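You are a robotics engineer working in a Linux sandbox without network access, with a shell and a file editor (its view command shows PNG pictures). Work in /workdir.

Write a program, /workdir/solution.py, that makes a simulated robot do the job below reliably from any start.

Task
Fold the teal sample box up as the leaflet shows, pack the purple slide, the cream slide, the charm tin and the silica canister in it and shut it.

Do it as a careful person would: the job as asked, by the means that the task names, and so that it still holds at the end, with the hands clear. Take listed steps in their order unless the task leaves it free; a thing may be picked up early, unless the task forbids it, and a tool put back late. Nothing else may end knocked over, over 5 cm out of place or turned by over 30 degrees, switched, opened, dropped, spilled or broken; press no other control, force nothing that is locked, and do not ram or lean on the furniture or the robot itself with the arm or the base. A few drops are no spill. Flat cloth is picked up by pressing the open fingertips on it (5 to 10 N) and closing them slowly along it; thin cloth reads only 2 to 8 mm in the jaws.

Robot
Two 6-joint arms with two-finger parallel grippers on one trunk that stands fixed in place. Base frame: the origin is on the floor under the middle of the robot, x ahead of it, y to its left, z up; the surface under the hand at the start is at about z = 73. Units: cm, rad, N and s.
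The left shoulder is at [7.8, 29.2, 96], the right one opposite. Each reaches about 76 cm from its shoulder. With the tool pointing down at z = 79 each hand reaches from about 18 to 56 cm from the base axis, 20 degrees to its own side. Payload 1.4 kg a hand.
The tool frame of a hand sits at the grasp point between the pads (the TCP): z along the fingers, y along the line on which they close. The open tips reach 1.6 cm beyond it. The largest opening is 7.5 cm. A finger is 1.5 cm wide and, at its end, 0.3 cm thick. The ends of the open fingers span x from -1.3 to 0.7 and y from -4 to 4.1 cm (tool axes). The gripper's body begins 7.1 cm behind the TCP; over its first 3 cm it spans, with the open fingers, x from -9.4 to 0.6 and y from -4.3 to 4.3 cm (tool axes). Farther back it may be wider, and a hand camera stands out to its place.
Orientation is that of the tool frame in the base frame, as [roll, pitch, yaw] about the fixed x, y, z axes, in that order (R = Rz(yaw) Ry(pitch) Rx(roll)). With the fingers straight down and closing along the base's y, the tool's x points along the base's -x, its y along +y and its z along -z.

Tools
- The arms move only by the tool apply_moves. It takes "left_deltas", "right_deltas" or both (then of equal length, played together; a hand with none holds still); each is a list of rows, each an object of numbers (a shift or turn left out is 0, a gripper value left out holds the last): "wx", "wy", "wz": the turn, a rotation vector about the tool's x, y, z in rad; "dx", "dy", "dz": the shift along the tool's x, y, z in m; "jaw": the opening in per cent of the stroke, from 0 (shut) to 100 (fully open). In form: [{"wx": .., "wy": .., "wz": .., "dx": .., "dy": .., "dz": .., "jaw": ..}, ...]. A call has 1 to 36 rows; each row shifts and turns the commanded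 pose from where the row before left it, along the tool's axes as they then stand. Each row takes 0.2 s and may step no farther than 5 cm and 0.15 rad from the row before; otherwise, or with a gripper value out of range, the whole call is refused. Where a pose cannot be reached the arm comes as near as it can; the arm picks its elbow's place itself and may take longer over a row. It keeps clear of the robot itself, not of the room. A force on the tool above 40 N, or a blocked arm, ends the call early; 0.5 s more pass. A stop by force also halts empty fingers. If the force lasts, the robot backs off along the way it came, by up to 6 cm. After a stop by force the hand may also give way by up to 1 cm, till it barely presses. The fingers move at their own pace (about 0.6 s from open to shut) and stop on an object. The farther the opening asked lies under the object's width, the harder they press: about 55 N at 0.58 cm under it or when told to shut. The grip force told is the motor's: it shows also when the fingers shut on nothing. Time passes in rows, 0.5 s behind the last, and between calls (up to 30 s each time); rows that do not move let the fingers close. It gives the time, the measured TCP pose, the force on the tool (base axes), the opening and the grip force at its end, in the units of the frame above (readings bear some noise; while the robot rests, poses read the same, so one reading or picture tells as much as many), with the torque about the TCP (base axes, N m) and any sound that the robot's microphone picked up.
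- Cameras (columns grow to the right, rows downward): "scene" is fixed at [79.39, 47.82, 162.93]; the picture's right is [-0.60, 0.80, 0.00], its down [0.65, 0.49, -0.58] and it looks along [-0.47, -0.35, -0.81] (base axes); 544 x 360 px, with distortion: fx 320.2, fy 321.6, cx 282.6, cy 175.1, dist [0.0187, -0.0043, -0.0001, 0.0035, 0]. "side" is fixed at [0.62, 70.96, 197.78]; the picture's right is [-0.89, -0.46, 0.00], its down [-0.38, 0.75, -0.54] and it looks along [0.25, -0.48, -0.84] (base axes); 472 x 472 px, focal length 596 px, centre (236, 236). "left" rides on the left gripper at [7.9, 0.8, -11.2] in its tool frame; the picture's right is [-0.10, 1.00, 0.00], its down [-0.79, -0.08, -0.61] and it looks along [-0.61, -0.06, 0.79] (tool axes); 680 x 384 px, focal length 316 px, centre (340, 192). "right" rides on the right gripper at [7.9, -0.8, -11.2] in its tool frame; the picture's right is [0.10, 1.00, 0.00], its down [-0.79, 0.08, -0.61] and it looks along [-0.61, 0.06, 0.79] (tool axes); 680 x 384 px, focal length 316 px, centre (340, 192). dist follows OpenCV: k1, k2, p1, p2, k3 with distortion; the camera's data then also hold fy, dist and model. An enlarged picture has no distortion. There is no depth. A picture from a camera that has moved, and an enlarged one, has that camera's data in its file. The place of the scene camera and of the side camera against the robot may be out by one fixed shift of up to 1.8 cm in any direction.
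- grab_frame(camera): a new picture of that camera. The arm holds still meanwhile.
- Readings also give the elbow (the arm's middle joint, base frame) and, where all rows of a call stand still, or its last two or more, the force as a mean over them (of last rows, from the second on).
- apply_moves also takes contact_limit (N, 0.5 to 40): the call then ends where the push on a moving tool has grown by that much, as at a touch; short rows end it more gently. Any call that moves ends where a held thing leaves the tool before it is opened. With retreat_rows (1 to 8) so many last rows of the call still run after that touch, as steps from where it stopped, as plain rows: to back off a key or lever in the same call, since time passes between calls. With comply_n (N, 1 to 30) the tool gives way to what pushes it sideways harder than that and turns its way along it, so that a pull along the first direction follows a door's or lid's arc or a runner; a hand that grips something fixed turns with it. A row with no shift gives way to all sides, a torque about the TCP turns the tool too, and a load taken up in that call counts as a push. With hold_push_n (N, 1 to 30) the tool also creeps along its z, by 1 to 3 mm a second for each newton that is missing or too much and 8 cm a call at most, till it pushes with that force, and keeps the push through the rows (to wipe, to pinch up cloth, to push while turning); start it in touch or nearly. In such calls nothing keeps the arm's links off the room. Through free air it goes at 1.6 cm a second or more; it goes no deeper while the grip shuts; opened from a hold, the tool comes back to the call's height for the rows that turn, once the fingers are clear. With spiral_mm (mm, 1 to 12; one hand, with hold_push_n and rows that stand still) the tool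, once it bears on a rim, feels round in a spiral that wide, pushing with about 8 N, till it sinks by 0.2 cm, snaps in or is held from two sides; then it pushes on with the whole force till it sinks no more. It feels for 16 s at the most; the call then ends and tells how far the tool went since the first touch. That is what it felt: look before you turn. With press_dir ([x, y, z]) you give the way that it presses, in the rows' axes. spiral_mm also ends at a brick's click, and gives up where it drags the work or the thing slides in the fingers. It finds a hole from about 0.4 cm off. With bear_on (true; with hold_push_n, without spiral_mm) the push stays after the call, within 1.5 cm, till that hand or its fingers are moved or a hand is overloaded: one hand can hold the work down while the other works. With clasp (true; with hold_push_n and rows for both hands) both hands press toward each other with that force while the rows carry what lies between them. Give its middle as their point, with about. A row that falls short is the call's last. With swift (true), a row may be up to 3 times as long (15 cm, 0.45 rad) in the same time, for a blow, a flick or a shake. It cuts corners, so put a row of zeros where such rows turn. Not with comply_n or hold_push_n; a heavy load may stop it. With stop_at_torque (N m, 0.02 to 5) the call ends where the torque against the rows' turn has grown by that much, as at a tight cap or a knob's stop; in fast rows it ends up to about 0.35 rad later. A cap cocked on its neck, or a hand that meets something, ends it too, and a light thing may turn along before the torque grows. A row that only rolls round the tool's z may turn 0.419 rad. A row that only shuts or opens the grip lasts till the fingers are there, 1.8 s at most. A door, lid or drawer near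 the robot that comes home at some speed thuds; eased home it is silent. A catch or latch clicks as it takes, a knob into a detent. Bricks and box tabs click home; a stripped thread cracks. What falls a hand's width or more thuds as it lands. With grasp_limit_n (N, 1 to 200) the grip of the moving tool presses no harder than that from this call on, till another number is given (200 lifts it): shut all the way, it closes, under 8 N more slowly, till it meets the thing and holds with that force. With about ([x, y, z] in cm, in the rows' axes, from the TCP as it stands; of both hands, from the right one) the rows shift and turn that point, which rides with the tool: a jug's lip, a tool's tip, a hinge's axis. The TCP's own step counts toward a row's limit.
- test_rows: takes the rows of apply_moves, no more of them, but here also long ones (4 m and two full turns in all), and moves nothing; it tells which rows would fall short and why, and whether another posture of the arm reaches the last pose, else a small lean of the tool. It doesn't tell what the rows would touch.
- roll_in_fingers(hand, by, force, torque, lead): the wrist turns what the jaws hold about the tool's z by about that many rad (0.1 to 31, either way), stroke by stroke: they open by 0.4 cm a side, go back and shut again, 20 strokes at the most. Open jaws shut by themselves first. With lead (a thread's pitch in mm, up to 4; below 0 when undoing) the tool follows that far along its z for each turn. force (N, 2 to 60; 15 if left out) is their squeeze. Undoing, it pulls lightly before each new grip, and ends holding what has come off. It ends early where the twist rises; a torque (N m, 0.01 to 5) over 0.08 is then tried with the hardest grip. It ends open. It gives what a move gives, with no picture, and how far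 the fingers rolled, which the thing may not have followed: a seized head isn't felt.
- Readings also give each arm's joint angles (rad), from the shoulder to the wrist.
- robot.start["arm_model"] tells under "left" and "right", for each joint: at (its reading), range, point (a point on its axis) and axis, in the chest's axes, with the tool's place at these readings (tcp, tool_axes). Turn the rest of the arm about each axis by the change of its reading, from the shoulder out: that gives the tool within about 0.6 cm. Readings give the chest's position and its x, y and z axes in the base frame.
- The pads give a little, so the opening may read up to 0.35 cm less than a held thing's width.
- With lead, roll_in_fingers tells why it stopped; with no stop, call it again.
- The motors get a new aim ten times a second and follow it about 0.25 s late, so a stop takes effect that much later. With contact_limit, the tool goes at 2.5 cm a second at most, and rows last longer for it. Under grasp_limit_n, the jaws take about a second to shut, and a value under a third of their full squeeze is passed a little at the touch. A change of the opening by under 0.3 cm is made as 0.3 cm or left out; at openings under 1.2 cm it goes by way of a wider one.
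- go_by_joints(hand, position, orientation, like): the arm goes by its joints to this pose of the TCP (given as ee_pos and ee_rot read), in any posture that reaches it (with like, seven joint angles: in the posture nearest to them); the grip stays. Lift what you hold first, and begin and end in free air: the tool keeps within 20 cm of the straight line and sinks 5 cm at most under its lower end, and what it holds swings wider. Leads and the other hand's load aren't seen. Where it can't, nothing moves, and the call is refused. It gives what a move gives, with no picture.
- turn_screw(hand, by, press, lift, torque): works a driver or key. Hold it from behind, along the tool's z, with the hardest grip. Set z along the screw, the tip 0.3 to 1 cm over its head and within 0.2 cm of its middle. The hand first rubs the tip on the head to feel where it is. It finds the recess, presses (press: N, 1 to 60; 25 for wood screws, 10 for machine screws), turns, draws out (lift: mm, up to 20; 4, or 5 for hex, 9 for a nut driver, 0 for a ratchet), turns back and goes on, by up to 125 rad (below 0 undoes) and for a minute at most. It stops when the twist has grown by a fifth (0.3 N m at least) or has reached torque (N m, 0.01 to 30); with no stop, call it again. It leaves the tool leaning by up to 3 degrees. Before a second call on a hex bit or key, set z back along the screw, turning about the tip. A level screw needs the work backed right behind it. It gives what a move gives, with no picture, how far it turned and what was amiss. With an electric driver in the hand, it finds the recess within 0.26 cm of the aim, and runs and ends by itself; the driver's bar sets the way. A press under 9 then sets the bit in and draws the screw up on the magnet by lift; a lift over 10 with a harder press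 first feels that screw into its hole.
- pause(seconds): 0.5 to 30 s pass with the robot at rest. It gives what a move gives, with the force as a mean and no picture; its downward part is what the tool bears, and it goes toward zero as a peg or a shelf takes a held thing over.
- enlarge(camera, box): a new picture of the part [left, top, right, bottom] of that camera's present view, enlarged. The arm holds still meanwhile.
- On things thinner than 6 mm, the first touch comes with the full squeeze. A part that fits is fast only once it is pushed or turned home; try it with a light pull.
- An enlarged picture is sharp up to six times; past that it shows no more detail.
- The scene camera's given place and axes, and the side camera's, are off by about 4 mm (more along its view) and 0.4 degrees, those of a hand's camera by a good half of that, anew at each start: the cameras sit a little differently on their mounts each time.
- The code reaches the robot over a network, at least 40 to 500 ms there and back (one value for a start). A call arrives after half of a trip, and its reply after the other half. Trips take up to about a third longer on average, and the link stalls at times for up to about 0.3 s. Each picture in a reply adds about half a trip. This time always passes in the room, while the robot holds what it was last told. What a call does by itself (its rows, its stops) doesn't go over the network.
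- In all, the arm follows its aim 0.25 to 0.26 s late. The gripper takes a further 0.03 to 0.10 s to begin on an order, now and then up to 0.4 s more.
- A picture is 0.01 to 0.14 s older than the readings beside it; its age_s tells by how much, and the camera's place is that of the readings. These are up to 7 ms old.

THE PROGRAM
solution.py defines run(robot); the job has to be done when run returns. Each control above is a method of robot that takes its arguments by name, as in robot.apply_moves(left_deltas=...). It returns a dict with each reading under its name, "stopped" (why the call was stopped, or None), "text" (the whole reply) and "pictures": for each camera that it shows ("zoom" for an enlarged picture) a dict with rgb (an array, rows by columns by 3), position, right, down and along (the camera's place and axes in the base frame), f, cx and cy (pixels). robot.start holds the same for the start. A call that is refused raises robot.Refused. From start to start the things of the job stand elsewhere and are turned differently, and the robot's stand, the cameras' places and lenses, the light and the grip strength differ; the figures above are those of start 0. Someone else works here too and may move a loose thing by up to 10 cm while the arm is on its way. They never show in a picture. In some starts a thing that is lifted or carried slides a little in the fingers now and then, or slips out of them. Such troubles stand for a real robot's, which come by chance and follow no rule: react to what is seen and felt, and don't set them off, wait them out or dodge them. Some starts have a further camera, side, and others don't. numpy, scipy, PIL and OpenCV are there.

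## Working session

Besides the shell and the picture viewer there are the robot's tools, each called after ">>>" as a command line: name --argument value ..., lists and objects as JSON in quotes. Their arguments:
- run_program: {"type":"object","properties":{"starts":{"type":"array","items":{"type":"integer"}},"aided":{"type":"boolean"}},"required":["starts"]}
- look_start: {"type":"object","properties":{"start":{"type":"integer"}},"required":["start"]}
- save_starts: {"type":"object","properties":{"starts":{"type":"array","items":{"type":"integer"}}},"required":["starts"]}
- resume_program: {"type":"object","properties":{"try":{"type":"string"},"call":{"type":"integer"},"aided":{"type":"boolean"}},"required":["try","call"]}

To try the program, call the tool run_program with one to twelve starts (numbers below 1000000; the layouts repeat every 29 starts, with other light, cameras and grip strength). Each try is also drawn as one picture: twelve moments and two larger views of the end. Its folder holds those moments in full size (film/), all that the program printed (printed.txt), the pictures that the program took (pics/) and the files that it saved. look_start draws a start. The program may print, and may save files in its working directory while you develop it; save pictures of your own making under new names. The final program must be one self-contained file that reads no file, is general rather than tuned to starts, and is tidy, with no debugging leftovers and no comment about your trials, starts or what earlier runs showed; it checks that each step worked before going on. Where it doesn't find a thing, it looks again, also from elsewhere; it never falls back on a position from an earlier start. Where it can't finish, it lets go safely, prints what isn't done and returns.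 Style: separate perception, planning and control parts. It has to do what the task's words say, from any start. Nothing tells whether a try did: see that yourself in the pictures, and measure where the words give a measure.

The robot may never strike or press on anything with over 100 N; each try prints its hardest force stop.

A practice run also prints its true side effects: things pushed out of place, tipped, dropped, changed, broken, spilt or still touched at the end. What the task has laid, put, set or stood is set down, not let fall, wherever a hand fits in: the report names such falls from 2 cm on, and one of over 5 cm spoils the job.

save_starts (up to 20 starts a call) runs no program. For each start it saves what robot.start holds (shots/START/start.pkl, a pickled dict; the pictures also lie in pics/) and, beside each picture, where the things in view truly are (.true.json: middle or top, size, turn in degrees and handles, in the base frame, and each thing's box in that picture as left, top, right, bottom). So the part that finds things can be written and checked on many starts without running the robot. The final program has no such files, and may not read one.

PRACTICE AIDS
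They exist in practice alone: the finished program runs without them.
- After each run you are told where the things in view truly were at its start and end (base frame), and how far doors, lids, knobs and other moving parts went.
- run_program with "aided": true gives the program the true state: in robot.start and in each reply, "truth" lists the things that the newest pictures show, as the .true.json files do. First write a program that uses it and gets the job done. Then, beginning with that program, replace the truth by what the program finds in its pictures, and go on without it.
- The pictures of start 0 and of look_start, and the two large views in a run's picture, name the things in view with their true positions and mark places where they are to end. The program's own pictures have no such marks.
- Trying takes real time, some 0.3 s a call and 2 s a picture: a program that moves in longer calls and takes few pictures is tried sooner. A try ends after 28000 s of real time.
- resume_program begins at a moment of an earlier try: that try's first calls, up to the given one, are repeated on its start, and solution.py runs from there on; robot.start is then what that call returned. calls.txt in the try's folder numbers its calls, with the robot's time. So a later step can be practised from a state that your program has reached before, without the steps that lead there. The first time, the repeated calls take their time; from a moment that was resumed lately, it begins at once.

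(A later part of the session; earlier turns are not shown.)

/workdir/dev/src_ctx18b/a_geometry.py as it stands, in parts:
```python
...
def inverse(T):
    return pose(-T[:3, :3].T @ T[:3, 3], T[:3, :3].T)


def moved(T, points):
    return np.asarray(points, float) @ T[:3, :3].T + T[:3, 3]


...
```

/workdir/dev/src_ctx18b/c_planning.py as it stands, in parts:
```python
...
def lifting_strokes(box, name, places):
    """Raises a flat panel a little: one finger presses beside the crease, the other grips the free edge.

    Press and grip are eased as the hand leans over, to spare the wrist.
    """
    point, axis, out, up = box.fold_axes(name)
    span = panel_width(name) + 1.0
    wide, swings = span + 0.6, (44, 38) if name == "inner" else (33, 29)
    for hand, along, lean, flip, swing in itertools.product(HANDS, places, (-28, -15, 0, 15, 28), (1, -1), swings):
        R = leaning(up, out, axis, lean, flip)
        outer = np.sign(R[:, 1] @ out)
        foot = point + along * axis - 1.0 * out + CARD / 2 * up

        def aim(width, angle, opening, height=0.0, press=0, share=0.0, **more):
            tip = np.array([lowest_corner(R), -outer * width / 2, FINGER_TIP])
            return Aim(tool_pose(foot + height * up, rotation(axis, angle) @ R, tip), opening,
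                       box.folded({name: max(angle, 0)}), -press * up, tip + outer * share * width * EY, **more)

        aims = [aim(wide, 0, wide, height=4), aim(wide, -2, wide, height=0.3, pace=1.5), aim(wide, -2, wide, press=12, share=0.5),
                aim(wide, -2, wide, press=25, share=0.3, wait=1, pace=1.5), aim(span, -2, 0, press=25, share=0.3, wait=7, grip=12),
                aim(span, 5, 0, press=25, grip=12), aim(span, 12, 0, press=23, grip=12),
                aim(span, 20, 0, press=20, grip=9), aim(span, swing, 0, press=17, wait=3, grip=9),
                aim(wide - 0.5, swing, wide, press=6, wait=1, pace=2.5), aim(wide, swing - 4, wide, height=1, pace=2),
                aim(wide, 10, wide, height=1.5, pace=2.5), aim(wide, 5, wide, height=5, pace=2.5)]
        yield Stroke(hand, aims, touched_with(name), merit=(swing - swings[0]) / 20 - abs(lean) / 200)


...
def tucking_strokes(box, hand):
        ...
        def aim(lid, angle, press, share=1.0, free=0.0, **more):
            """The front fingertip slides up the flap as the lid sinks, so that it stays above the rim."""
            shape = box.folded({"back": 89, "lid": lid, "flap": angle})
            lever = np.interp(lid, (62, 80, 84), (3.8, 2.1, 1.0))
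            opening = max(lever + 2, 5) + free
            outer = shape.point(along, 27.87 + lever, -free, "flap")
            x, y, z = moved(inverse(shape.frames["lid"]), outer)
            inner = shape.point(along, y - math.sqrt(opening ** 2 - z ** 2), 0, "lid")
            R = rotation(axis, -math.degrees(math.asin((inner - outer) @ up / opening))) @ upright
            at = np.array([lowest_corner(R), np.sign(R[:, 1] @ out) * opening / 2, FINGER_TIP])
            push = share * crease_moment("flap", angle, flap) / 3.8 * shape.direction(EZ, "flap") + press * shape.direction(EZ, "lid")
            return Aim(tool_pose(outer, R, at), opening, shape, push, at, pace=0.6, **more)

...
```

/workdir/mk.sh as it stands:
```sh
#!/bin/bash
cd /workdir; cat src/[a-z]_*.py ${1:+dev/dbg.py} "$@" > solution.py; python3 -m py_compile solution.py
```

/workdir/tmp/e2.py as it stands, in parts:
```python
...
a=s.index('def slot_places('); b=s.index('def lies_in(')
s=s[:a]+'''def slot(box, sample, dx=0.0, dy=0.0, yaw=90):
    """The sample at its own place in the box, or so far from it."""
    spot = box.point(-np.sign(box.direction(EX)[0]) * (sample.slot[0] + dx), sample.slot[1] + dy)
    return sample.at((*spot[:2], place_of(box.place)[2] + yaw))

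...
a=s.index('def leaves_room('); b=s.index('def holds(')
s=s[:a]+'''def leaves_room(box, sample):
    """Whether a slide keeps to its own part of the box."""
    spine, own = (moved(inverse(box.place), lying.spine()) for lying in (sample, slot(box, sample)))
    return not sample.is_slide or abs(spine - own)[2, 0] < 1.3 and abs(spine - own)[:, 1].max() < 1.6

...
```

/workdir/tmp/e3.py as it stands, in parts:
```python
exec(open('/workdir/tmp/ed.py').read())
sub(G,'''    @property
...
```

>>> run_program --starts '[586,589,593,595,596,597]' --aided true

```text
start 586: the program ran to its end; ended at 1828 s after 619 calls; force stops 0; side effects: none; picture: runs/139_start586/film.png
truly, at the start (base frame, cm): teal sample box middle [47.1, 8.1, 73.1], turned -162.0 degrees; purple slide middle [39.3, 40.2, 75.2], turned 136.0 degrees; teal sample box inside top [47.1, 7.9, 73.3], turned -162.0 degrees; cream slide middle [63.0, 40.5, 75.2], turned -146.0 degrees; charm tin middle [47.8, -36.2, 74.1], turned 135.0 degrees; silica canister middle [34.5, -18.7, 74.5], turned 144.0 degrees; teal sample box right back ear middle [37.3, -5.9, 73.1], turned to 0.0 degrees (shut 90.0, open 0.0); teal sample box right lid wing middle [41.8, -15.8, 73.1], turned to 0.0 degrees (shut 90.0, open 0.0); teal sample box right front ear middle [30.9, 13.6, 73.1], turned to -0.0 degrees (shut 90.0, open 0.0); teal sample box right side middle [34.1, 3.9, 73.1], turned to 0.0 degrees (shut 90.0, open 0.0); teal sample box wall top middle [42.7, 21.3, 73.1], turned to -0.0 degrees (shut 90.0, open 0.0); teal sample box inner wall middle [41.7, 24.4, 73.1], turned to -0.0 degrees (shut 90.0, open 0.0); teal sample box front wall middle [43.8, 18.2, 73.1], turned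 to -0.0 degrees (shut 90.0, open 0.0); teal sample box back wall middle [50.3, -2.0, 73.1], turned to -0.0 degrees (shut 90.0, open 0.0); teal sample box lid middle [53.5, -11.6, 73.1], turned to -0.0 degrees (shut 90.0, open 0.0); teal sample box lid flap middle [56.5, -20.8, 73.1], turned to -0.0 degrees (shut 90.0, open 0.0)
truly, at the end (base frame, cm): teal sample box middle [44.2, 6.6, 73.1], turned 179.0 degrees; purple slide middle [46.6, 9.8, 75.5], turned 88.0 degrees; teal sample box inside top [44.2, 6.5, 73.3], turned 179.0 degrees; cream slide middle [46.2, 3.0, 75.5], turned -91.0 degrees; charm tin middle [36.8, 8.9, 74.4], turned 14.0 degrees; silica canister middle [36.7, 3.9, 74.8], turned 53.0 degrees; teal sample box right front ear middle [36.6, 14.1, 76.1], turned to 89.6 degrees (shut 90.0, open 0.0); teal sample box wall top middle [44.3, 14.0, 79.1], turned to 85.5 degrees (shut 90.0, open 0.0); teal sample box front wall middle [44.3, 14.3, 76.1], turned to 89.5 degrees (shut 90.0, open 0.0); teal sample box inner wall middle [44.3, 13.6, 76.2], turned to 93.9 degrees (shut 90.0, open 0.0); teal sample box lid flap middle [44.3, 13.2, 75.9], turned to 85.1 degrees (shut 90.0, open 0.0); teal sample box right side middle [33.5, 6.8, 76.1], turned to 89.9 degrees (shut 90.0, open 0.0); teal sample box right lid wing middle [34.1, 6.3, 76.5], turned to 92.7 degrees (shut 90.0, open 0.0); teal sample box left front ear middle [52.0, 13.9, 76.1], turned to 89.6 degrees (shut 90.0, open 0.0); teal sample box lid middle [44.2, 5.9, 78.7], turned to 94.6 degrees (shut 90.0, open 0.0); teal sample box right back ear middle [36.4, -0.6, 76.1], turned to 89.5 degrees (shut 90.0, open 0.0)
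truly, parts that move: teal sample box right back ear turns from 90 (shut) to 0 (open) degrees: 0 at the start, -15.2 to 172 on the way, 89.5 at the end; teal sample box right lid wing turns from 90 (shut) to 0 (open) degrees: 0 at the start, 0 to 171.7 on the way, 92.7 at the end; teal sample box right front ear turns from 90 (shut) to 0 (open) degrees: -0 at the start, -15.1 to 172 on the way, 89.6 at the end; teal sample box right side turns from 90 (shut) to 0 (open) degrees: 0 at the start, 0 to 139.6 on the way, 89.9 at the end; teal sample box wall top turns from 90 (shut) to 0 (open) degrees: -0 at the start, -0.1 to 88.7 on the way, 85.5 at the end; teal sample box inner wall turns from 90 (shut) to 0 (open) degrees: -0 at the start, -0 to 106.4 on the way, 93.9 at the end; teal sample box front wall turns from 90 (shut) to 0 (open) degrees: -0 at the start, -0.2 to 90.6 on the way, 89.5 at the end; teal sample box back wall turns from 90 (shut) to 0 (open) degrees: -0 at the start, -0.8 to 90.4 on the way, 88 at the end
0 c29 [27.5 -50.5 0.0]
1 c64 purp>table sili>table
2 c201 boxx2 s-=9x2 s-=90 box s+=15 s+=88x2
3 c291 fe+=96 be+=94 fe-=89 be-=92
4 c359 inner=8 front=41 front=89 front=89
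5 c475 w-=10 w-=94 w+=8 w+=93 flap=11 flap=54 back=31
6 c491 purp>box
7 c529 crea>box (no way) crea>table crea>box
8 c546 char>box
9 c562 sili>box
11 c613 lid=85 lid=89
END [44.2 6.6 179.0] front=90 top=86 inner=94 back=88? lid=95 flap=85 s+=90 s-=90? fe+=90 fe-=90 be+=90 be-=90? w+=93 w-=94? purp[-2.3 -3.2 2.5] crea[-2.1 3.6 2.5] char[7.4 -2.2 1.4] sili[7.5 2.8 1.8]

start 589: the program ran to its end; ended at 1941 s after 638 calls; force stops 1, the hardest at 40 N; side effects: none; picture: runs/139_start589/film.png
truly, at the start (base frame, cm): teal sample box middle [50.0, 12.4, 73.1], turned 172.0 degrees; purple slide middle [37.5, 38.5, 75.2], turned -16.0 degrees; teal sample box inside top [50.0, 12.3, 73.3], turned 172.0 degrees; cream slide middle [55.8, 45.2, 75.2], turned -7.0 degrees; charm tin middle [53.7, -26.7, 74.1], turned 125.0 degrees; silica canister middle [32.2, -26.6, 74.5], turned 161.0 degrees; teal sample box right lid wing middle [34.8, -6.7, 73.1], turned to 0.0 degrees (shut 90.0, open 0.0); teal sample box right back ear middle [35.1, 4.1, 73.1], turned to 0.0 degrees (shut 90.0, open 0.0); teal sample box right front ear middle [37.9, 24.5, 73.1], turned to -0.0 degrees (shut 90.0, open 0.0); teal sample box right side middle [36.5, 14.3, 73.1], turned to 0.0 degrees (shut 90.0, open 0.0); teal sample box lid middle [47.1, -8.1, 73.1], turned to -0.0 degrees (shut 90.0, open 0.0); teal sample box back wall middle [48.5, 1.9, 73.1], turned to -0.0 degrees (shut 90.0, open 0.0); teal sample box front wall middle [51.4, 23.0, 73.1], turned to -0.0 degrees (shut 90.0, open 0.0); teal sample box wall top middle [51.9, 26.2, 73.1], turned to -0.0 degrees (shut 90.0, open 0.0); teal sample box lid flap middle [45.8, -17.6, 73.1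], turned to -0.0 degrees (shut 90.0, open 0.0); teal sample box inner wall middle [52.3, 29.4, 73.1], turned to -0.0 degrees (shut 90.0, open 0.0)
truly, at the end (base frame, cm): teal sample box middle [43.1, 7.5, 73.1], turned 179.0 degrees; purple slide middle [45.3, 9.8, 75.5], turned -92.0 degrees; teal sample box inside top [43.1, 7.3, 73.3], turned 179.0 degrees; cream slide middle [45.0, 3.5, 75.5], turned -93.0 degrees; charm tin middle [35.6, 9.6, 74.4], turned 96.0 degrees; silica canister middle [35.3, 4.7, 74.8], turned 146.0 degrees; teal sample box wall top middle [43.1, 14.9, 79.1], turned to 84.6 degrees (shut 90.0, open 0.0); teal sample box front wall middle [43.1, 15.2, 76.1], turned to 89.6 degrees (shut 90.0, open 0.0); teal sample box inner wall middle [43.1, 14.5, 76.2], turned to 95.6 degrees (shut 90.0, open 0.0); teal sample box lid flap middle [43.1, 14.1, 76.0], turned to 84.6 degrees (shut 90.0, open 0.0); teal sample box right side middle [32.4, 7.6, 76.1], turned to 89.6 degrees (shut 90.0, open 0.0); teal sample box right lid wing middle [32.9, 7.2, 76.5], turned to 90.0 degrees (shut 90.0, open 0.0); teal sample box left front ear middle [50.9, 14.8, 76.1], turned to 89.6 degrees (shut 90.0, open 0.0); teal sample box lid middle [43.1, 6.8, 78.8], turned to 94.2 degrees (shut 90.0, open 0.0); teal sample box right back ear middle [35.3, 0.2, 76.1], turned to 89.5 degrees (shut 90.0, open 0.0); teal sample box left lid wing middle [53.2, 6.9, 76.5], turned to 90.8 degrees (shut 90.0, open 0.0)
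truly, parts that move: teal sample box right lid wing turns from 90 (shut) to 0 (open) degrees: 0 at the start, 0 to 172 on the way, 90 at the end; teal sample box right back ear turns from 90 (shut) to 0 (open) degrees: 0 at the start, -29.8 to 172 on the way, 89.5 at the end; teal sample box right front ear turns from 90 (shut) to 0 (open) degrees: -0 at the start, -29.4 to 172 on the way, 89.6 at the end; teal sample box right side turns from 90 (shut) to 0 (open) degrees: 0 at the start, 0 to 145.7 on the way, 89.6 at the end; teal sample box lid turns from 90 (shut) to 0 (open) degrees: -0 at the start, -1.1 to 94.2 on the way, 94.2 at the end; teal sample box back wall turns from 90 (shut) to 0 (open) degrees: -0 at the start, -0.1 to 90.4 on the way, 88 at the end; teal sample box front wall turns from 90 (shut) to 0 (open) degrees: -0 at the start, -0.2 to 90.6 on the way, 89.6 at the end; teal sample box wall top turns from 90 (shut) to 0 (open) degrees: -0 at the start, -0.1 to 93.1 on the way, 84.6 at the end
0 c29 [28.0 -50.5 0.0]
1 c81 purp>table char>table sili>table
2 c229 box s-=8 box s-=90 box !stopped in row 14 (left hand): the force on the tool passed  s+=17x2 s+=87x2
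3 c319 fe+=95 be+=93 fe-=94 be-=87
4 c384 inner=6 front=43 front=88 front=88
5 c516 w-=10x2 w-=92 w+=10x2 w+=93 flap=10 flap=55 back=30
6 c532 purp>box
7 c548 crea>box
8 c565 char>box
9 c581 sili>box
11 c633 lid=87 lid=92
END [43.1 7.5 179.0] front=90 top=85 inner=96 back=88? lid=94 flap=85 s+=90 s-=90? fe+=90 fe-=90 be+=90 be-=90? w+=90 w-=91? purp[-2.2 -2.3 2.5] crea[-2.0 4.0 2.5] char[7.5 -2.0 1.4] sili[7.7 2.9 1.8]

start 593: the program ran to its end; ended at 1884 s after 620 calls; force stops 1, the hardest at 40 N; side effects: none; picture: runs/139_start593/film.png
truly, at the start (base frame, cm): teal sample box middle [43.2, 0.3, 73.1], turned 146.0 degrees; purple slide middle [29.5, 48.9, 75.2], turned 136.0 degrees; teal sample box inside top [43.1, 0.1, 73.3], turned 146.0 degrees; cream slide middle [51.0, 32.0, 75.2], turned -83.0 degrees; charm tin middle [55.8, -22.0, 74.1], turned -85.0 degrees; silica canister middle [42.1, -39.8, 74.5], turned 38.0 degrees; teal sample box lid middle [31.7, -16.9, 73.1], turned to 0.0 degrees (shut 90.0, open 0.0); teal sample box back wall middle [37.3, -8.5, 73.1], turned to -0.0 degrees (shut 90.0, open 0.0); teal sample box right lid wing middle [21.1, -10.3, 73.1], turned to 0.0 degrees (shut 90.0, open 0.0); teal sample box lid flap middle [26.3, -24.9, 73.1], turned to -0.0 degrees (shut 90.0, open 0.0); teal sample box right back ear middle [26.2, -0.6, 73.1], turned to 0.0 degrees (shut 90.0, open 0.0); teal sample box left lid wing middle [41.8, -24.2, 73.1], turned to 0.0 degrees (shut 90.0, open 0.0); teal sample box left back ear middle [48.8, -15.8, 73.1], turned to 0.0 degrees (shut 90.0, open 0.0); teal sample box right side middle [31.9, 7.9, 73.1], turned to 0.0 degrees (shut 90.0, open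 0.0); gift tray middle [40.0, 70.0, 74.1], turned -90.0 degrees; teal sample box left side middle [54.5, -7.3, 73.1], turned to 0.0 degrees (shut 90.0, open 0.0)
truly, at the end (base frame, cm): teal sample box middle [43.5, 6.3, 73.1], turned 179.0 degrees; purple slide middle [46.2, 8.0, 75.5], turned 86.0 degrees; teal sample box inside top [43.4, 6.1, 73.3], turned 179.0 degrees; cream slide middle [44.5, 1.7, 75.5], turned -90.0 degrees; charm tin middle [35.7, 8.9, 74.4], turned -176.0 degrees; silica canister middle [35.6, 3.6, 74.8], turned -47.0 degrees; teal sample box right front ear middle [35.9, 13.8, 76.1], turned to 89.6 degrees (shut 90.0, open 0.0); teal sample box wall top middle [43.6, 13.6, 79.1], turned to 88.5 degrees (shut 90.0, open 0.0); teal sample box front wall middle [43.6, 14.0, 76.1], turned to 89.5 degrees (shut 90.0, open 0.0); teal sample box inner wall middle [43.6, 13.3, 76.2], turned to 90.8 degrees (shut 90.0, open 0.0); teal sample box lid flap middle [43.6, 12.8, 75.9], turned to 85.2 degrees (shut 90.0, open 0.0); teal sample box right side middle [32.8, 6.5, 76.1], turned to 89.7 degrees (shut 90.0, open 0.0); teal sample box right lid wing middle [33.4, 6.0, 76.5], turned to 92.7 degrees (shut 90.0, open 0.0); teal sample box left front ear middle [51.3, 13.5, 76.1], turned to 89.6 degrees (shut 90.0, open 0.0); teal sample box lid middle [43.4, 5.6, 78.7], turned to 94.6 degrees (shut 90.0, open 0.0); teal sample box right back ear middle [35.6, -0.9, 76.1], turned to 89.6 degrees (shut 90.0, open 0.0)
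truly, parts that move: teal sample box lid turns from 90 (shut) to 0 (open) degrees: 0 at the start, -1 to 94.6 on the way, 94.6 at the end; teal sample box back wall turns from 90 (shut) to 0 (open) degrees: -0 at the start, -0.1 to 90.4 on the way, 88 at the end; teal sample box right lid wing turns from 90 (shut) to 0 (open) degrees: 0 at the start, 0 to 172 on the way, 92.7 at the end; teal sample box lid flap turns from 90 (shut) to 0 (open) degrees: -0 at the start, -0 to 105.6 on the way, 85.2 at the end; teal sample box right back ear turns from 90 (shut) to 0 (open) degrees: 0 at the start, -33.3 to 172 on the way, 89.6 at the end; teal sample box left lid wing turns from 90 (shut) to 0 (open) degrees: 0 at the start, 0 to 172 on the way, 94.2 at the end; teal sample box left back ear turns from 90 (shut) to 0 (open) degrees: 0 at the start, -35.4 to 172 on the way, 89.5 at the end; teal sample box right side turns from 90 (shut) to 0 (open) degrees: 0 at the start, 0 to 146.5 on the way, 89.7 at the end
0 c29 [18.0 -50.5 0.0]
1 c64 crea>table char>table
2 c193 boxx2 s-=7 s-=88 box s+=9 s+=87x2
3 c282 fe+=96 be+=93 fe-=95 be-=94
4 c346 inner=4 front=44 front=88 front=88
5 c482 w-=10 w-=95 w+=9 !stopped in row 9 (right hand): the force on the tool passed  w+=92x2 flap=12 flap=54 back=31
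6 c499 purp>box
7 c514 crea>box
8 c531 char>box
9 c559 sili>box sili>box
11 c615 lid=87 lid=83
END [43.5 6.3 179.0] front=90 top=88 inner=91 back=88? lid=95 flap=85 s+=90 s-=90? fe+=90 fe-=90 be+=90 be-=90? w+=93 w-=94? purp[-2.7 -1.7 2.5] crea[-1.1 4.6 2.5] char[7.8 -2.5 1.4] sili[7.9 2.8 1.8]

start 595: the program ran to its end; ended at 1820 s after 599 calls; force stops 0; side effects: none; picture: runs/139_start595/film.png
truly, at the start (base frame, cm): teal sample box middle [42.6, -6.1, 73.1], turned 143.0 degrees; purple slide middle [40.1, 35.6, 75.2], turned 128.0 degrees; teal sample box inside top [42.5, -6.2, 73.3], turned 143.0 degrees; cream slide middle [58.3, 33.3, 75.2], turned -10.0 degrees; charm tin middle [48.9, -48.5, 74.1], turned -167.0 degrees; silica canister middle [50.2, -36.3, 74.5], turned -135.0 degrees; teal sample box back wall middle [36.2, -14.5, 73.1], turned to -0.0 degrees (shut 90.0, open 0.0); teal sample box lid middle [30.1, -22.6, 73.1], turned to -0.0 degrees (shut 90.0, open 0.0); teal sample box left back ear middle [47.2, -22.4, 73.1], turned to 0.0 degrees (shut 90.0, open 0.0); teal sample box left lid wing middle [39.8, -30.4, 73.1], turned to 0.0 degrees (shut 90.0, open 0.0); teal sample box right back ear middle [25.5, -6.1, 73.1], turned to 0.0 degrees (shut 90.0, open 0.0); teal sample box right lid wing middle [19.9, -15.4, 73.1], turned to 0.0 degrees (shut 90.0, open 0.0); gift tray middle [45.0, 65.0, 74.1], turned -90.0 degrees; teal sample box lid flap middle [24.3, -30.3, 73.1], turned to 0.0 degrees (shut 90.0, open 0.0); teal sample box left side middle [53.4, -14.3, 73.1], turned to 0.0 degrees (shut 90.0, open 0.0); teal sample box right side middle [31.7, 2.2, 73.1], turned to 0.0 degrees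 (shut 90.0, open 0.0)
truly, at the end (base frame, cm): teal sample box middle [42.4, 6.4, 73.1], turned -180.0 degrees; purple slide middle [44.9, 8.5, 75.5], turned 88.0 degrees; teal sample box inside top [42.4, 6.2, 73.3], turned -180.0 degrees; cream slide middle [44.3, 2.1, 75.5], turned -90.0 degrees; charm tin middle [34.9, 8.4, 74.4], turned -121.0 degrees; silica canister middle [34.6, 3.5, 74.8], turned -178.0 degrees; teal sample box wall top middle [42.3, 13.8, 79.1], turned to 89.0 degrees (shut 90.0, open 0.0); teal sample box right front ear middle [34.6, 13.7, 76.1], turned to 89.6 degrees (shut 90.0, open 0.0); teal sample box front wall middle [42.3, 14.1, 76.1], turned to 89.5 degrees (shut 90.0, open 0.0); teal sample box inner wall middle [42.3, 13.4, 76.2], turned to 90.4 degrees (shut 90.0, open 0.0); teal sample box lid flap middle [42.3, 12.9, 75.9], turned to 85.3 degrees (shut 90.0, open 0.0); teal sample box left front ear middle [50.0, 13.8, 76.1], turned to 89.6 degrees (shut 90.0, open 0.0); teal sample box right side middle [31.7, 6.4, 76.1], turned to 89.7 degrees (shut 90.0, open 0.0); teal sample box right lid wing middle [32.3, 5.9, 76.5], turned to 93.4 degrees (shut 90.0, open 0.0); teal sample box lid middle [42.4, 5.7, 78.7], turned to 94.4 degrees (shut 90.0, open 0.0); gift tray middle [45.0, 65.0, 74.1], turned -90.0 degrees
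truly, parts that move: teal sample box back wall turns from 90 (shut) to 0 (open) degrees: -0 at the start, -0.4 to 90.5 on the way, 88 at the end; teal sample box lid turns from 90 (shut) to 0 (open) degrees: -0 at the start, -0.7 to 94.4 on the way, 94.4 at the end; teal sample box left back ear turns from 90 (shut) to 0 (open) degrees: 0 at the start, -41.3 to 171.3 on the way, 89.5 at the end; teal sample box left lid wing turns from 90 (shut) to 0 (open) degrees: 0 at the start, 0 to 172 on the way, 94.4 at the end; teal sample box right back ear turns from 90 (shut) to 0 (open) degrees: 0 at the start, -26.8 to 172 on the way, 89.5 at the end; teal sample box right lid wing turns from 90 (shut) to 0 (open) degrees: 0 at the start, 0 to 172 on the way, 93.4 at the end; teal sample box lid flap turns from 90 (shut) to 0 (open) degrees: 0 at the start, 0 to 101.3 on the way, 85.3 at the end; teal sample box left side turns from 90 (shut) to 0 (open) degrees: 0 at the start, 0 to 151.8 on the way, 90.1 at the end
0 c29 [24.5 -55.4 1.5]
1 c66 purp>table crea>table
2 c211 boxx2 s-=11x2 s-=89 box s+=13 s+=88x2
3 c299 fe+=96 be+=94 fe-=95 be-=93
4 c363 inner=7 front=44 front=88 front=88
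5 c475 w-=9 w-=95 w+=8 w+=94 flap=12 flap=53 back=32
6 c491 purp>box
7 c506 crea>box
8 c523 char>box
9 c539 sili>box
11 c594 lid=86 lid=92
END [42.4 6.4 -180.0] front=90 top=89 inner=90 back=88? lid=94 flap=85 s+=90 s-=90? fe+=90 fe-=90 be+=90? be-=90? w+=93 w-=94? purp[-2.5 -2.1 2.5] crea[-1.9 4.3 2.5] char[7.5 -2.0 1.4] sili[7.8 2.9 1.8]

start 596: the program ran to its end; ended at 1954 s after 599 calls; force stops 0; side effects: none; picture: runs/139_start596/film.png
truly, at the start (base frame, cm): teal sample box middle [42.7, -4.7, 73.1], turned 166.0 degrees; purple slide middle [45.9, 32.1, 75.2], turned -62.0 degrees; teal sample box inside top [42.7, -4.9, 73.3], turned 166.0 degrees; cream slide middle [59.3, 21.6, 75.2], turned -84.0 degrees; charm tin middle [49.6, -43.3, 74.1], turned 24.0 degrees; silica canister middle [36.1, -47.5, 74.5], turned 172.0 degrees; teal sample box right front ear middle [32.0, 8.5, 73.1], turned to -0.0 degrees (shut 90.0, open 0.0); teal sample box back wall middle [40.1, -15.0, 73.1], turned to -0.0 degrees (shut 90.0, open 0.0); teal sample box lid middle [37.6, -24.8, 73.1], turned to -0.0 degrees (shut 90.0, open 0.0); teal sample box right side middle [29.5, -1.4, 73.1], turned to -0.0 degrees (shut 90.0, open 0.0); teal sample box right lid wing middle [25.5, -22.1, 73.1], turned to 0.0 degrees (shut 90.0, open 0.0); teal sample box right back ear middle [27.0, -11.4, 73.1], turned to 0.0 degrees (shut 90.0, open 0.0); teal sample box front wall middle [45.3, 5.6, 73.1], turned to -0.0 degrees (shut 90.0, open 0.0); teal sample box wall top middle [46.1, 8.8, 73.1], turned to -0.0 degrees (shut 90.0, open 0.0); teal sample box inner wall middle [46.9, 11.9, 73.1], turned to -0.0 degrees (shut 90.0, open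 0.0); teal sample box lid flap middle [35.3, -34.2, 73.1], turned to -0.0 degrees (shut 90.0, open 0.0)
truly, at the end (base frame, cm): teal sample box middle [42.5, 8.8, 73.1], turned -179.0 degrees; purple slide middle [44.8, 10.8, 75.5], turned -91.0 degrees; teal sample box inside top [42.5, 8.6, 73.3], turned -179.0 degrees; cream slide middle [44.4, 4.3, 75.5], turned -89.0 degrees; charm tin middle [34.7, 10.5, 74.4], turned -66.0 degrees; silica canister middle [35.1, 5.6, 74.8], turned -143.0 degrees; teal sample box right front ear middle [34.6, 15.9, 76.1], turned to 89.6 degrees (shut 90.0, open 0.0); teal sample box wall top middle [42.4, 16.1, 79.1], turned to 86.4 degrees (shut 90.0, open 0.0); teal sample box front wall middle [42.3, 16.5, 76.1], turned to 89.5 degrees (shut 90.0, open 0.0); teal sample box inner wall middle [42.4, 15.8, 76.2], turned to 92.9 degrees (shut 90.0, open 0.0); teal sample box lid flap middle [42.4, 15.3, 75.9], turned to 85.2 degrees (shut 90.0, open 0.0); teal sample box right side middle [31.9, 8.5, 76.1], turned to 89.8 degrees (shut 90.0, open 0.0); teal sample box right lid wing middle [32.5, 8.1, 76.5], turned to 93.9 degrees (shut 90.0, open 0.0); teal sample box lid middle [42.6, 8.1, 78.7], turned to 94.6 degrees (shut 90.0, open 0.0); gift tray middle [50.0, 60.0, 74.1], turned -90.0 degrees; teal sample box right back ear middle [35.0, 1.3, 76.1], turned to 89.5 degrees (shut 90.0, open 0.0)
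truly, parts that move: teal sample box right front ear turns from 90 (shut) to 0 (open) degrees: -0 at the start, -26.5 to 172 on the way, 89.6 at the end; teal sample box back wall turns from 90 (shut) to 0 (open) degrees: -0 at the start, -0.2 to 90.4 on the way, 88 at the end; teal sample box lid turns from 90 (shut) to 0 (open) degrees: -0 at the start, -0.7 to 94.6 on the way, 94.6 at the end; teal sample box right side turns from 90 (shut) to 0 (open) degrees: -0 at the start, -0 to 144.8 on the way, 89.8 at the end; teal sample box right lid wing turns from 90 (shut) to 0 (open) degrees: 0 at the start, 0 to 172 on the way, 93.9 at the end; teal sample box right back ear turns from 90 (shut) to 0 (open) degrees: 0 at the start, -26.7 to 172 on the way, 89.5 at the end; teal sample box front wall turns from 90 (shut) to 0 (open) degrees: -0 at the start, -0.2 to 90.7 on the way, 89.5 at the end; teal sample box wall top turns from 90 (shut) to 0 (open) degrees: -0 at the start, -0 to 94.8 on the way, 86.4 at the end
0 c29 [25.9 -61.2 -1.5]
1 c63 purp>table crea>table
2 c179 box s-=7 s-=90 box s+=16 s+=88x2
3 c268 fe+=97 be+=95 fe-=96 be-=95
4 c332 inner=7 front=44 front=92 front=91
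5 c473 w-=14x2 w-=95 w+=7 w+=96 flap=16x2 flap=53 back=31
6 c489 purp>box
7 c505 crea>box
8 c523 char>box
9 c540 sili>box
11 c594 lid=84 lid=82
END [42.5 8.8 -179.0] front=90 top=86 inner=93 back=88? lid=95 flap=85 s+=90 s-=91? fe+=90 fe-=90 be+=90? be-=90? w+=94 w-=94? purp[-2.3 -2.0 2.5] crea[-1.8 4.5 2.5] char[7.8 -1.8 1.4] sili[7.5 3.1 1.8]

start 597: the program ran to its end; ended at 1922 s after 584 calls; force stops 0; side effects: none; picture: runs/139_start597/film.png
truly, at the start (base frame, cm): teal sample box middle [45.1, 15.6, 73.1], turned 146.0 degrees; purple slide middle [45.4, 52.1, 75.2], turned -22.0 degrees; teal sample box inside top [45.0, 15.5, 73.3], turned 146.0 degrees; cream slide middle [69.4, 39.1, 75.2], turned 110.0 degrees; charm tin middle [33.9, -21.0, 74.1], turned 167.0 degrees; silica canister middle [51.3, -26.4, 74.5], turned 97.0 degrees; teal sample box lid middle [33.5, -1.5, 73.1], turned to -0.0 degrees (shut 90.0, open 0.0); teal sample box lid flap middle [28.1, -9.5, 73.1], turned to 0.0 degrees (shut 90.0, open 0.0); teal sample box left lid wing middle [43.6, -8.8, 73.1], turned to 0.0 degrees (shut 90.0, open 0.0); teal sample box back wall middle [39.1, 6.9, 73.1], turned to -0.0 degrees (shut 90.0, open 0.0); teal sample box right lid wing middle [23.0, 5.2, 73.1], turned to 0.0 degrees (shut 90.0, open 0.0); teal sample box right side middle [33.8, 23.3, 73.1], turned to 0.0 degrees (shut 90.0, open 0.0); teal sample box right back ear middle [28.1, 14.8, 73.1], turned to 0.0 degrees (shut 90.0, open 0.0); teal sample box left back ear middle [50.6, -0.5, 73.1], turned to 0.0 degrees (shut 90.0, open 0.0); teal sample box right front ear middle [39.6, 31.8, 73.1], turned to -0.0 degrees (shut 90.0,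 open 0.0); teal sample box front wall middle [51.1, 24.4, 73.1], turned to -0.0 degrees (shut 90.0, open 0.0)
truly, at the end (base frame, cm): teal sample box middle [43.6, 7.5, 73.1], turned 179.0 degrees; purple slide middle [46.3, 9.5, 75.5], turned -92.0 degrees; teal sample box inside top [43.6, 7.4, 73.3], turned 179.0 degrees; cream slide middle [46.1, 2.9, 75.5], turned 86.0 degrees; silica canister middle [36.1, 4.6, 74.8], turned 156.0 degrees; teal sample box right front ear middle [36.0, 15.0, 76.1], turned to 89.6 degrees (shut 90.0, open 0.0); teal sample box wall top middle [43.7, 14.9, 79.1], turned to 86.8 degrees (shut 90.0, open 0.0); teal sample box front wall middle [43.8, 15.2, 76.1], turned to 89.6 degrees (shut 90.0, open 0.0); teal sample box inner wall middle [43.7, 14.5, 76.2], turned to 93.5 degrees (shut 90.0, open 0.0); teal sample box lid flap middle [43.7, 14.1, 75.9], turned to 84.0 degrees (shut 90.0, open 0.0); teal sample box right side middle [32.9, 7.8, 76.1], turned to 89.7 degrees (shut 90.0, open 0.0); teal sample box right lid wing middle [33.5, 7.3, 76.5], turned to 94.0 degrees (shut 90.0, open 0.0); teal sample box left front ear middle [51.4, 14.7, 76.1], turned to 89.6 degrees (shut 90.0, open 0.0); teal sample box lid middle [43.6, 6.8, 78.7], turned to 94.6 degrees (shut 90.0, open 0.0); teal sample box right back ear middle [35.7, 0.4, 76.1], turned to 89.5 degrees (shut 90.0, open 0.0); teal sample box left lid wing middle [53.6, 6.8, 76.5], turned to 94.4 degrees (shut 90.0, open 0.0)
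truly, parts that move: teal sample box lid turns from 90 (shut) to 0 (open) degrees: -0 at the start, -0.6 to 94.6 on the way, 94.6 at the end; teal sample box lid flap turns from 90 (shut) to 0 (open) degrees: 0 at the start, 0 to 101.7 on the way, 84 at the end; teal sample box left lid wing turns from 90 (shut) to 0 (open) degrees: 0 at the start, 0 to 172 on the way, 94.4 at the end; teal sample box back wall turns from 90 (shut) to 0 (open) degrees: -0 at the start, -0.1 to 90.5 on the way, 88 at the end; teal sample box right lid wing turns from 90 (shut) to 0 (open) degrees: 0 at the start, 0 to 171.5 on the way, 94 at the end; teal sample box right side turns from 90 (shut) to 0 (open) degrees: 0 at the start, 0 to 148.8 on the way, 89.7 at the end; teal sample box right back ear turns from 90 (shut) to 0 (open) degrees: 0 at the start, -37.5 to 172 on the way, 89.5 at the end; teal sample box left back ear turns from 90 (shut) to 0 (open) degrees: 0 at the start, -44.5 to 168.5 on the way, 89.5 at the end
0 c29 [29.0 -45.0 0.0]
1 c63 char>table sili>table
2 c191 boxx2 s-=8 s-=91 box s+=14 s+=88x2
3 c285 fe+=97 be+=94 fe-=95 be-=92
4 c349 inner=8 front=44 front=89 front=89
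5 c463 w-=13 w-=96 w+=7 w+=94 flap=12 flap=54 back=32
6 c480 purp>box
7 c495 crea>box
8 c512 char>box
9 c528 sili>box
11 c579 lid=88 lid=90
END [43.6 7.5 179.0] front=90 top=87 inner=94 back=88? lid=95 flap=84 s+=90 s-=90? fe+=90 fe-=90 be+=90 be-=90? w+=94 w-=94? purp[-2.7 -2.0 2.5] crea[-2.6 4.6 2.5] char[7.2 -2.1 1.4] sili[7.4 3.0 1.8]
```

```bash
cd /workdir; ./mk.sh; wc -l solution.py; sed -n 1,45p solution.py; python3 - <<'E'
import ast,re,collections
s=open('solution.py').read(); t=ast.parse(s)
words=collections.Counter(re.findall(r'\w+',s))
names=[n.name for n in ast.walk(t) if isinstance(n,(ast.FunctionDef,ast.ClassDef))]
names+=[x.id for n in t.body if isinstance(n,ast.Assign) for tt in n.targets for x in ast.walk(tt) if isinstance(x,ast.Name)]
names+=[(a.asname or a.name).split('.')[0] for n in t.body if isinstance(n,(ast.Import,ast.ImportFrom)) for a in n.names]
print('used once:',[n for n in names if words[n]<2])
for f in ast.walk(t):
    if isinstance(f,ast.FunctionDef):
        loads={x.id for x in ast.walk(f) if isinstance(x,ast.Name) and isinstance(x.ctx,ast.Load)}
        stores={x.id for x in ast.walk(f) if isinstance(x,ast.Name) and isinstance(x.ctx,ast.Store)}|{a.arg for a in f.args.args}
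        u=stores-loads-{'_','self'}
        if u: print('unused in',f.name,u)
attrs=collections.Counter(x.attr for x in ast.walk(t) if isinstance(x,ast.Attribute) and isinstance(x.ctx,ast.Load))
print('attrs never read:',{x.attr for x in ast.walk(t) if isinstance(x,ast.Attribute) and isinstance(x.ctx,ast.Store)}-set(attrs))
print('longest',max(map(len,s.split('\n'))), sum(len(l)>130 for l in s.split('\n')))
E
grep -nE "open\(|truth|pickle|print\(|imwrite|TODO|debug" solution.py
```

```text
2611 solution.py
"""Folds the teal sample box, packs the four samples into it and shuts it.

Parts: geometry (frames, the box, the arms), perception, planning, control and the task itself.
Lengths are in cm, forces in N; angles are in degrees except for joint angles and rotation vectors.
"""
import contextlib
import copy
import itertools
import math
import re
from dataclasses import dataclass, replace
from functools import partial

import cv2
import numpy as np
from scipy.spatial import cKDTree
from scipy.spatial.transform import Rotation

HANDS = ("left", "right")
TABLE = 73.0
EX, EY, EZ = np.eye(3)


class Unfinished(Exception):
    """A step could not be brought to its end."""


def other(hand):
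    return HANDS[1 - HANDS.index(hand)]


# ======================================================================================================
# Geometry: frames
# ======================================================================================================

def unit(v):
    v = np.asarray(v, float)
    return v / np.linalg.norm(v, axis=-1, keepdims=True)


def sin(degrees):
    return np.sin(np.radians(degrees))


def cos(degrees):
used once: ['run', '__getitem__']
unused in blob_places {'count'}
unused in ear_strokes {'point'}
unused in righting_strokes {'point'}
unused in rolling_strokes {'point'}
unused in seating_strokes {'point'}
unused in raising_strokes {'point'}
unused in shutting_strokes {'point'}
unused in tucking_strokes {'point', 'x'}
unused in aim {'x'}
attrs never read: set()
longest 142 8
2608:        print("The box is folded, packed and shut.")
2610:        print(f"Stopped: {trouble}. Not done: {', '.join(name for name, _ in steps)}.")
```

View /workdir/runs/139_start597/film.png

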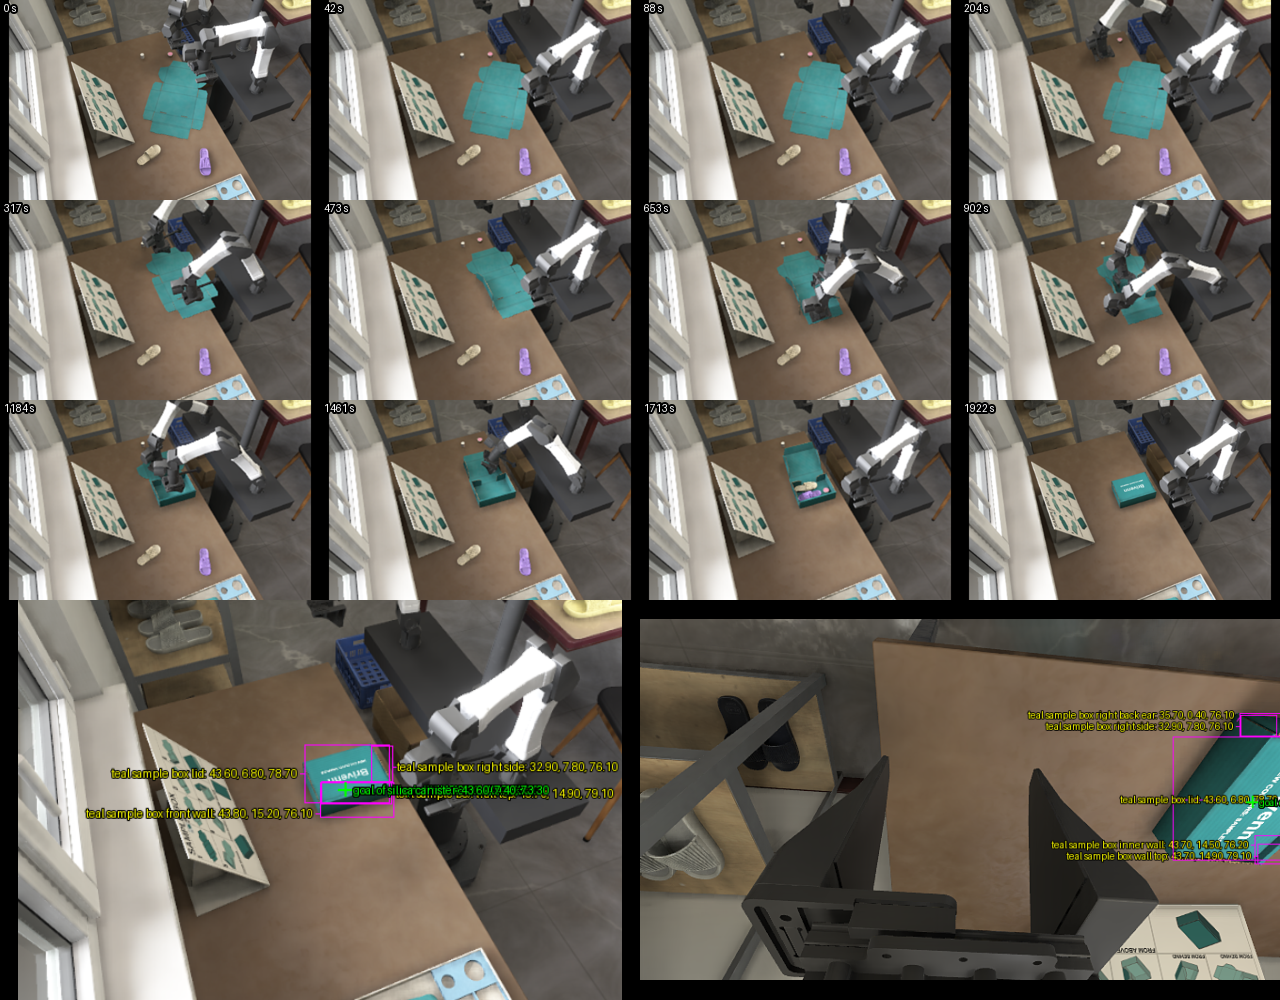

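```bash
cd /workdir; python3 - <<'E'
import ast,re
exec(open('tmp/ed.py').read())
s=open(C).read()
for fn in 'ear_strokes righting_strokes rolling_strokes seating_strokes raising_strokes shutting_strokes tucking_strokes'.split():
    a=s.index('def '+fn); b=s.index('point, axis, out, up = ',a)
    s=s[:b]+'_'+s[b+5:]
s=s.replace('x, y, z = moved(inverse(shape.frames["lid"]), outer)','_, y, z = moved(inverse(shape.frames["lid"]), outer)')
open(C,'w').write(s)
E
grep -n "count" src/b_perception.py; grep -nE "^.{131,}$" src/*.py | cut -c1-190; grep -hE '#[^=]*[a-z]' src/a_geometry.py src/b_perception.py | grep -v "^# [A-Z][a-z]*:" | sed -E 's/.*# //' | tr '\n' '|'; echo; grep -nEi "trial|tried|earlier run|layout|measured|found that|start [0-9]" src/*.py | grep -v "self.tried"
```

```text
545:    count, labels, stats, _ = cv2.connectedComponentsWithStats(cv2.erode(coloured.astype(np.uint8), np.ones((3, 3))))
563:        return cv2.mean(worth, mask)[0] * cv2.countNonZero(mask)
src/b_perception.py:471:        self.loosen("creases", [np.clip(abs(angle) / 25, 0.1, 1) * (self.spread(name) < 2.5) for name, angle in self.box.angles.items()])
src/c_planning.py:221:    return lines[:, 2] / 2 - 6 * (abs(lines @ box.direction(EZ, name)) - 0.42) ** 2 - 2 * (lines[:, :2] @ box.crease(name)[1][:2]) ** 2
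src/c_planning.py:292:                aim(wide, -2, wide, press=25, share=0.3, wait=1, pace=1.5), aim(span, -2, 0, press=25, share=0.3, wait=7, grip=12),
src/c_planning.py:416:        yield Stroke(hand, aims, (side, *children(side)), merit=-2 * max(0, tipping - 0.4) - abs(facing - 75) / 200 - abs(overhang + 5) / 150)
src/c_planning.py:667:            push = share * crease_moment("flap", angle, flap) / 3.8 * shape.direction(EZ, "flap") + press * shape.direction(EZ, "lid")
src/e_worker.py:186:            for name in [name for name in watched if fit and fit.shows(name) and (self.belief.spread(name) < 2.5 or len(earlier) > 1)]:
src/f_task.py:148:        self.belief.expect(dict.fromkeys(("front", "side+", "side-", "front ear+", "front ear-"), 89.7) | {"top": 84, "inner": 95.5}, 1)
src/f_task.py:168:            self.move_sample(name, lambda sample: slot_places(self.box, sample, self.things_besides(name)), lies_well, True, most_tilt)
round its spine|its place in the box: toward the robot, and toward the lid|x, y, yaw|rad per N m, seen in the readings|rad per N m, hidden from the readings|Traceback (most recent call last):
  File "<stdin>", line 5, in <module>
ValueError: substring not found
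```

```bash
cd /workdir; grep -n "point, .*fold_axes\|point, .*crease(" src/c_planning.py; grep -n "^def .*_strokes" src/c_planning.py | sed -n 2,14p | cut -c1-60; sed -n 545,548p src/b_perception.py; sed -n 412,416p src/c_planning.py
```

```text
278:    point, axis, out, up = box.fold_axes(name)
326:    point, axis, out, up = box.fold_axes(name)
391:    point, axis, out, inward = box.fold_axes(name)
421:    point, axis, out, up = box.fold_axes(side)
442:    point, axis, out, up = box.fold_axes("front")
513:    point, axis, out, up = box.fold_axes("front")
606:    point, axis, out, up = box.fold_axes("back")
631:    point, axis, out, up = box.fold_axes("back")
652:    point, axis, out, up = box.fold_axes("front")
273:def lifting_strokes(box, name, places):
320:def sweeping_strokes(box, name, places, end, depth, pres
383:def ear_strokes(box, name, end):
419:def righting_strokes(box, side):
437:def rolling_strokes(box):
512:def seating_strokes(box, along):
520:def pressing_strokes(box, y, first, press, touches):
535:def holding_strokes(box, hand, spots, press=20):
551:def dragging_strokes(box, hand, spots, goal):
604:def raising_strokes(box):
629:def shutting_strokes(box):
637:def rim_holding_strokes(box, hand, press=12):
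650:def tucking_strokes(box, hand):
    count, labels, stats, _ = cv2.connectedComponentsWithStats(cv2.erode(coloured.astype(np.uint8), np.ones((3, 3))))
    for i in np.flatnonzero(stats[1:, cv2.CC_STAT_AREA] > 25) + 1:
        points = view.on_level(np.argwhere(labels == i)[::3, ::-1], TABLE + 1.8)
        spreads, axes = np.linalg.eigh(np.cov(points[:, :2].T))
        aims += [raised(aims[-1], 5.6), raised(ready, 5.8), ready, on_side(100, pace=0.7, wait=1), on_side(72, off=0.5, pace=0.5)]
        aims += [raised(aims[-1], 4)]
        contact = moved(inverse(aims[3].box.frames[name]) @ aims[3].pose, aims[3].at)
        tipping = (abs(contact[0]) - HALF_LENGTH) / (abs(contact[1]) - 7.33)
        yield Stroke(hand, aims, (side, *children(side)), merit=-2 * max(0, tipping - 0.4) - abs(facing - 75) / 200 - abs(overhang + 5) / 150)
```

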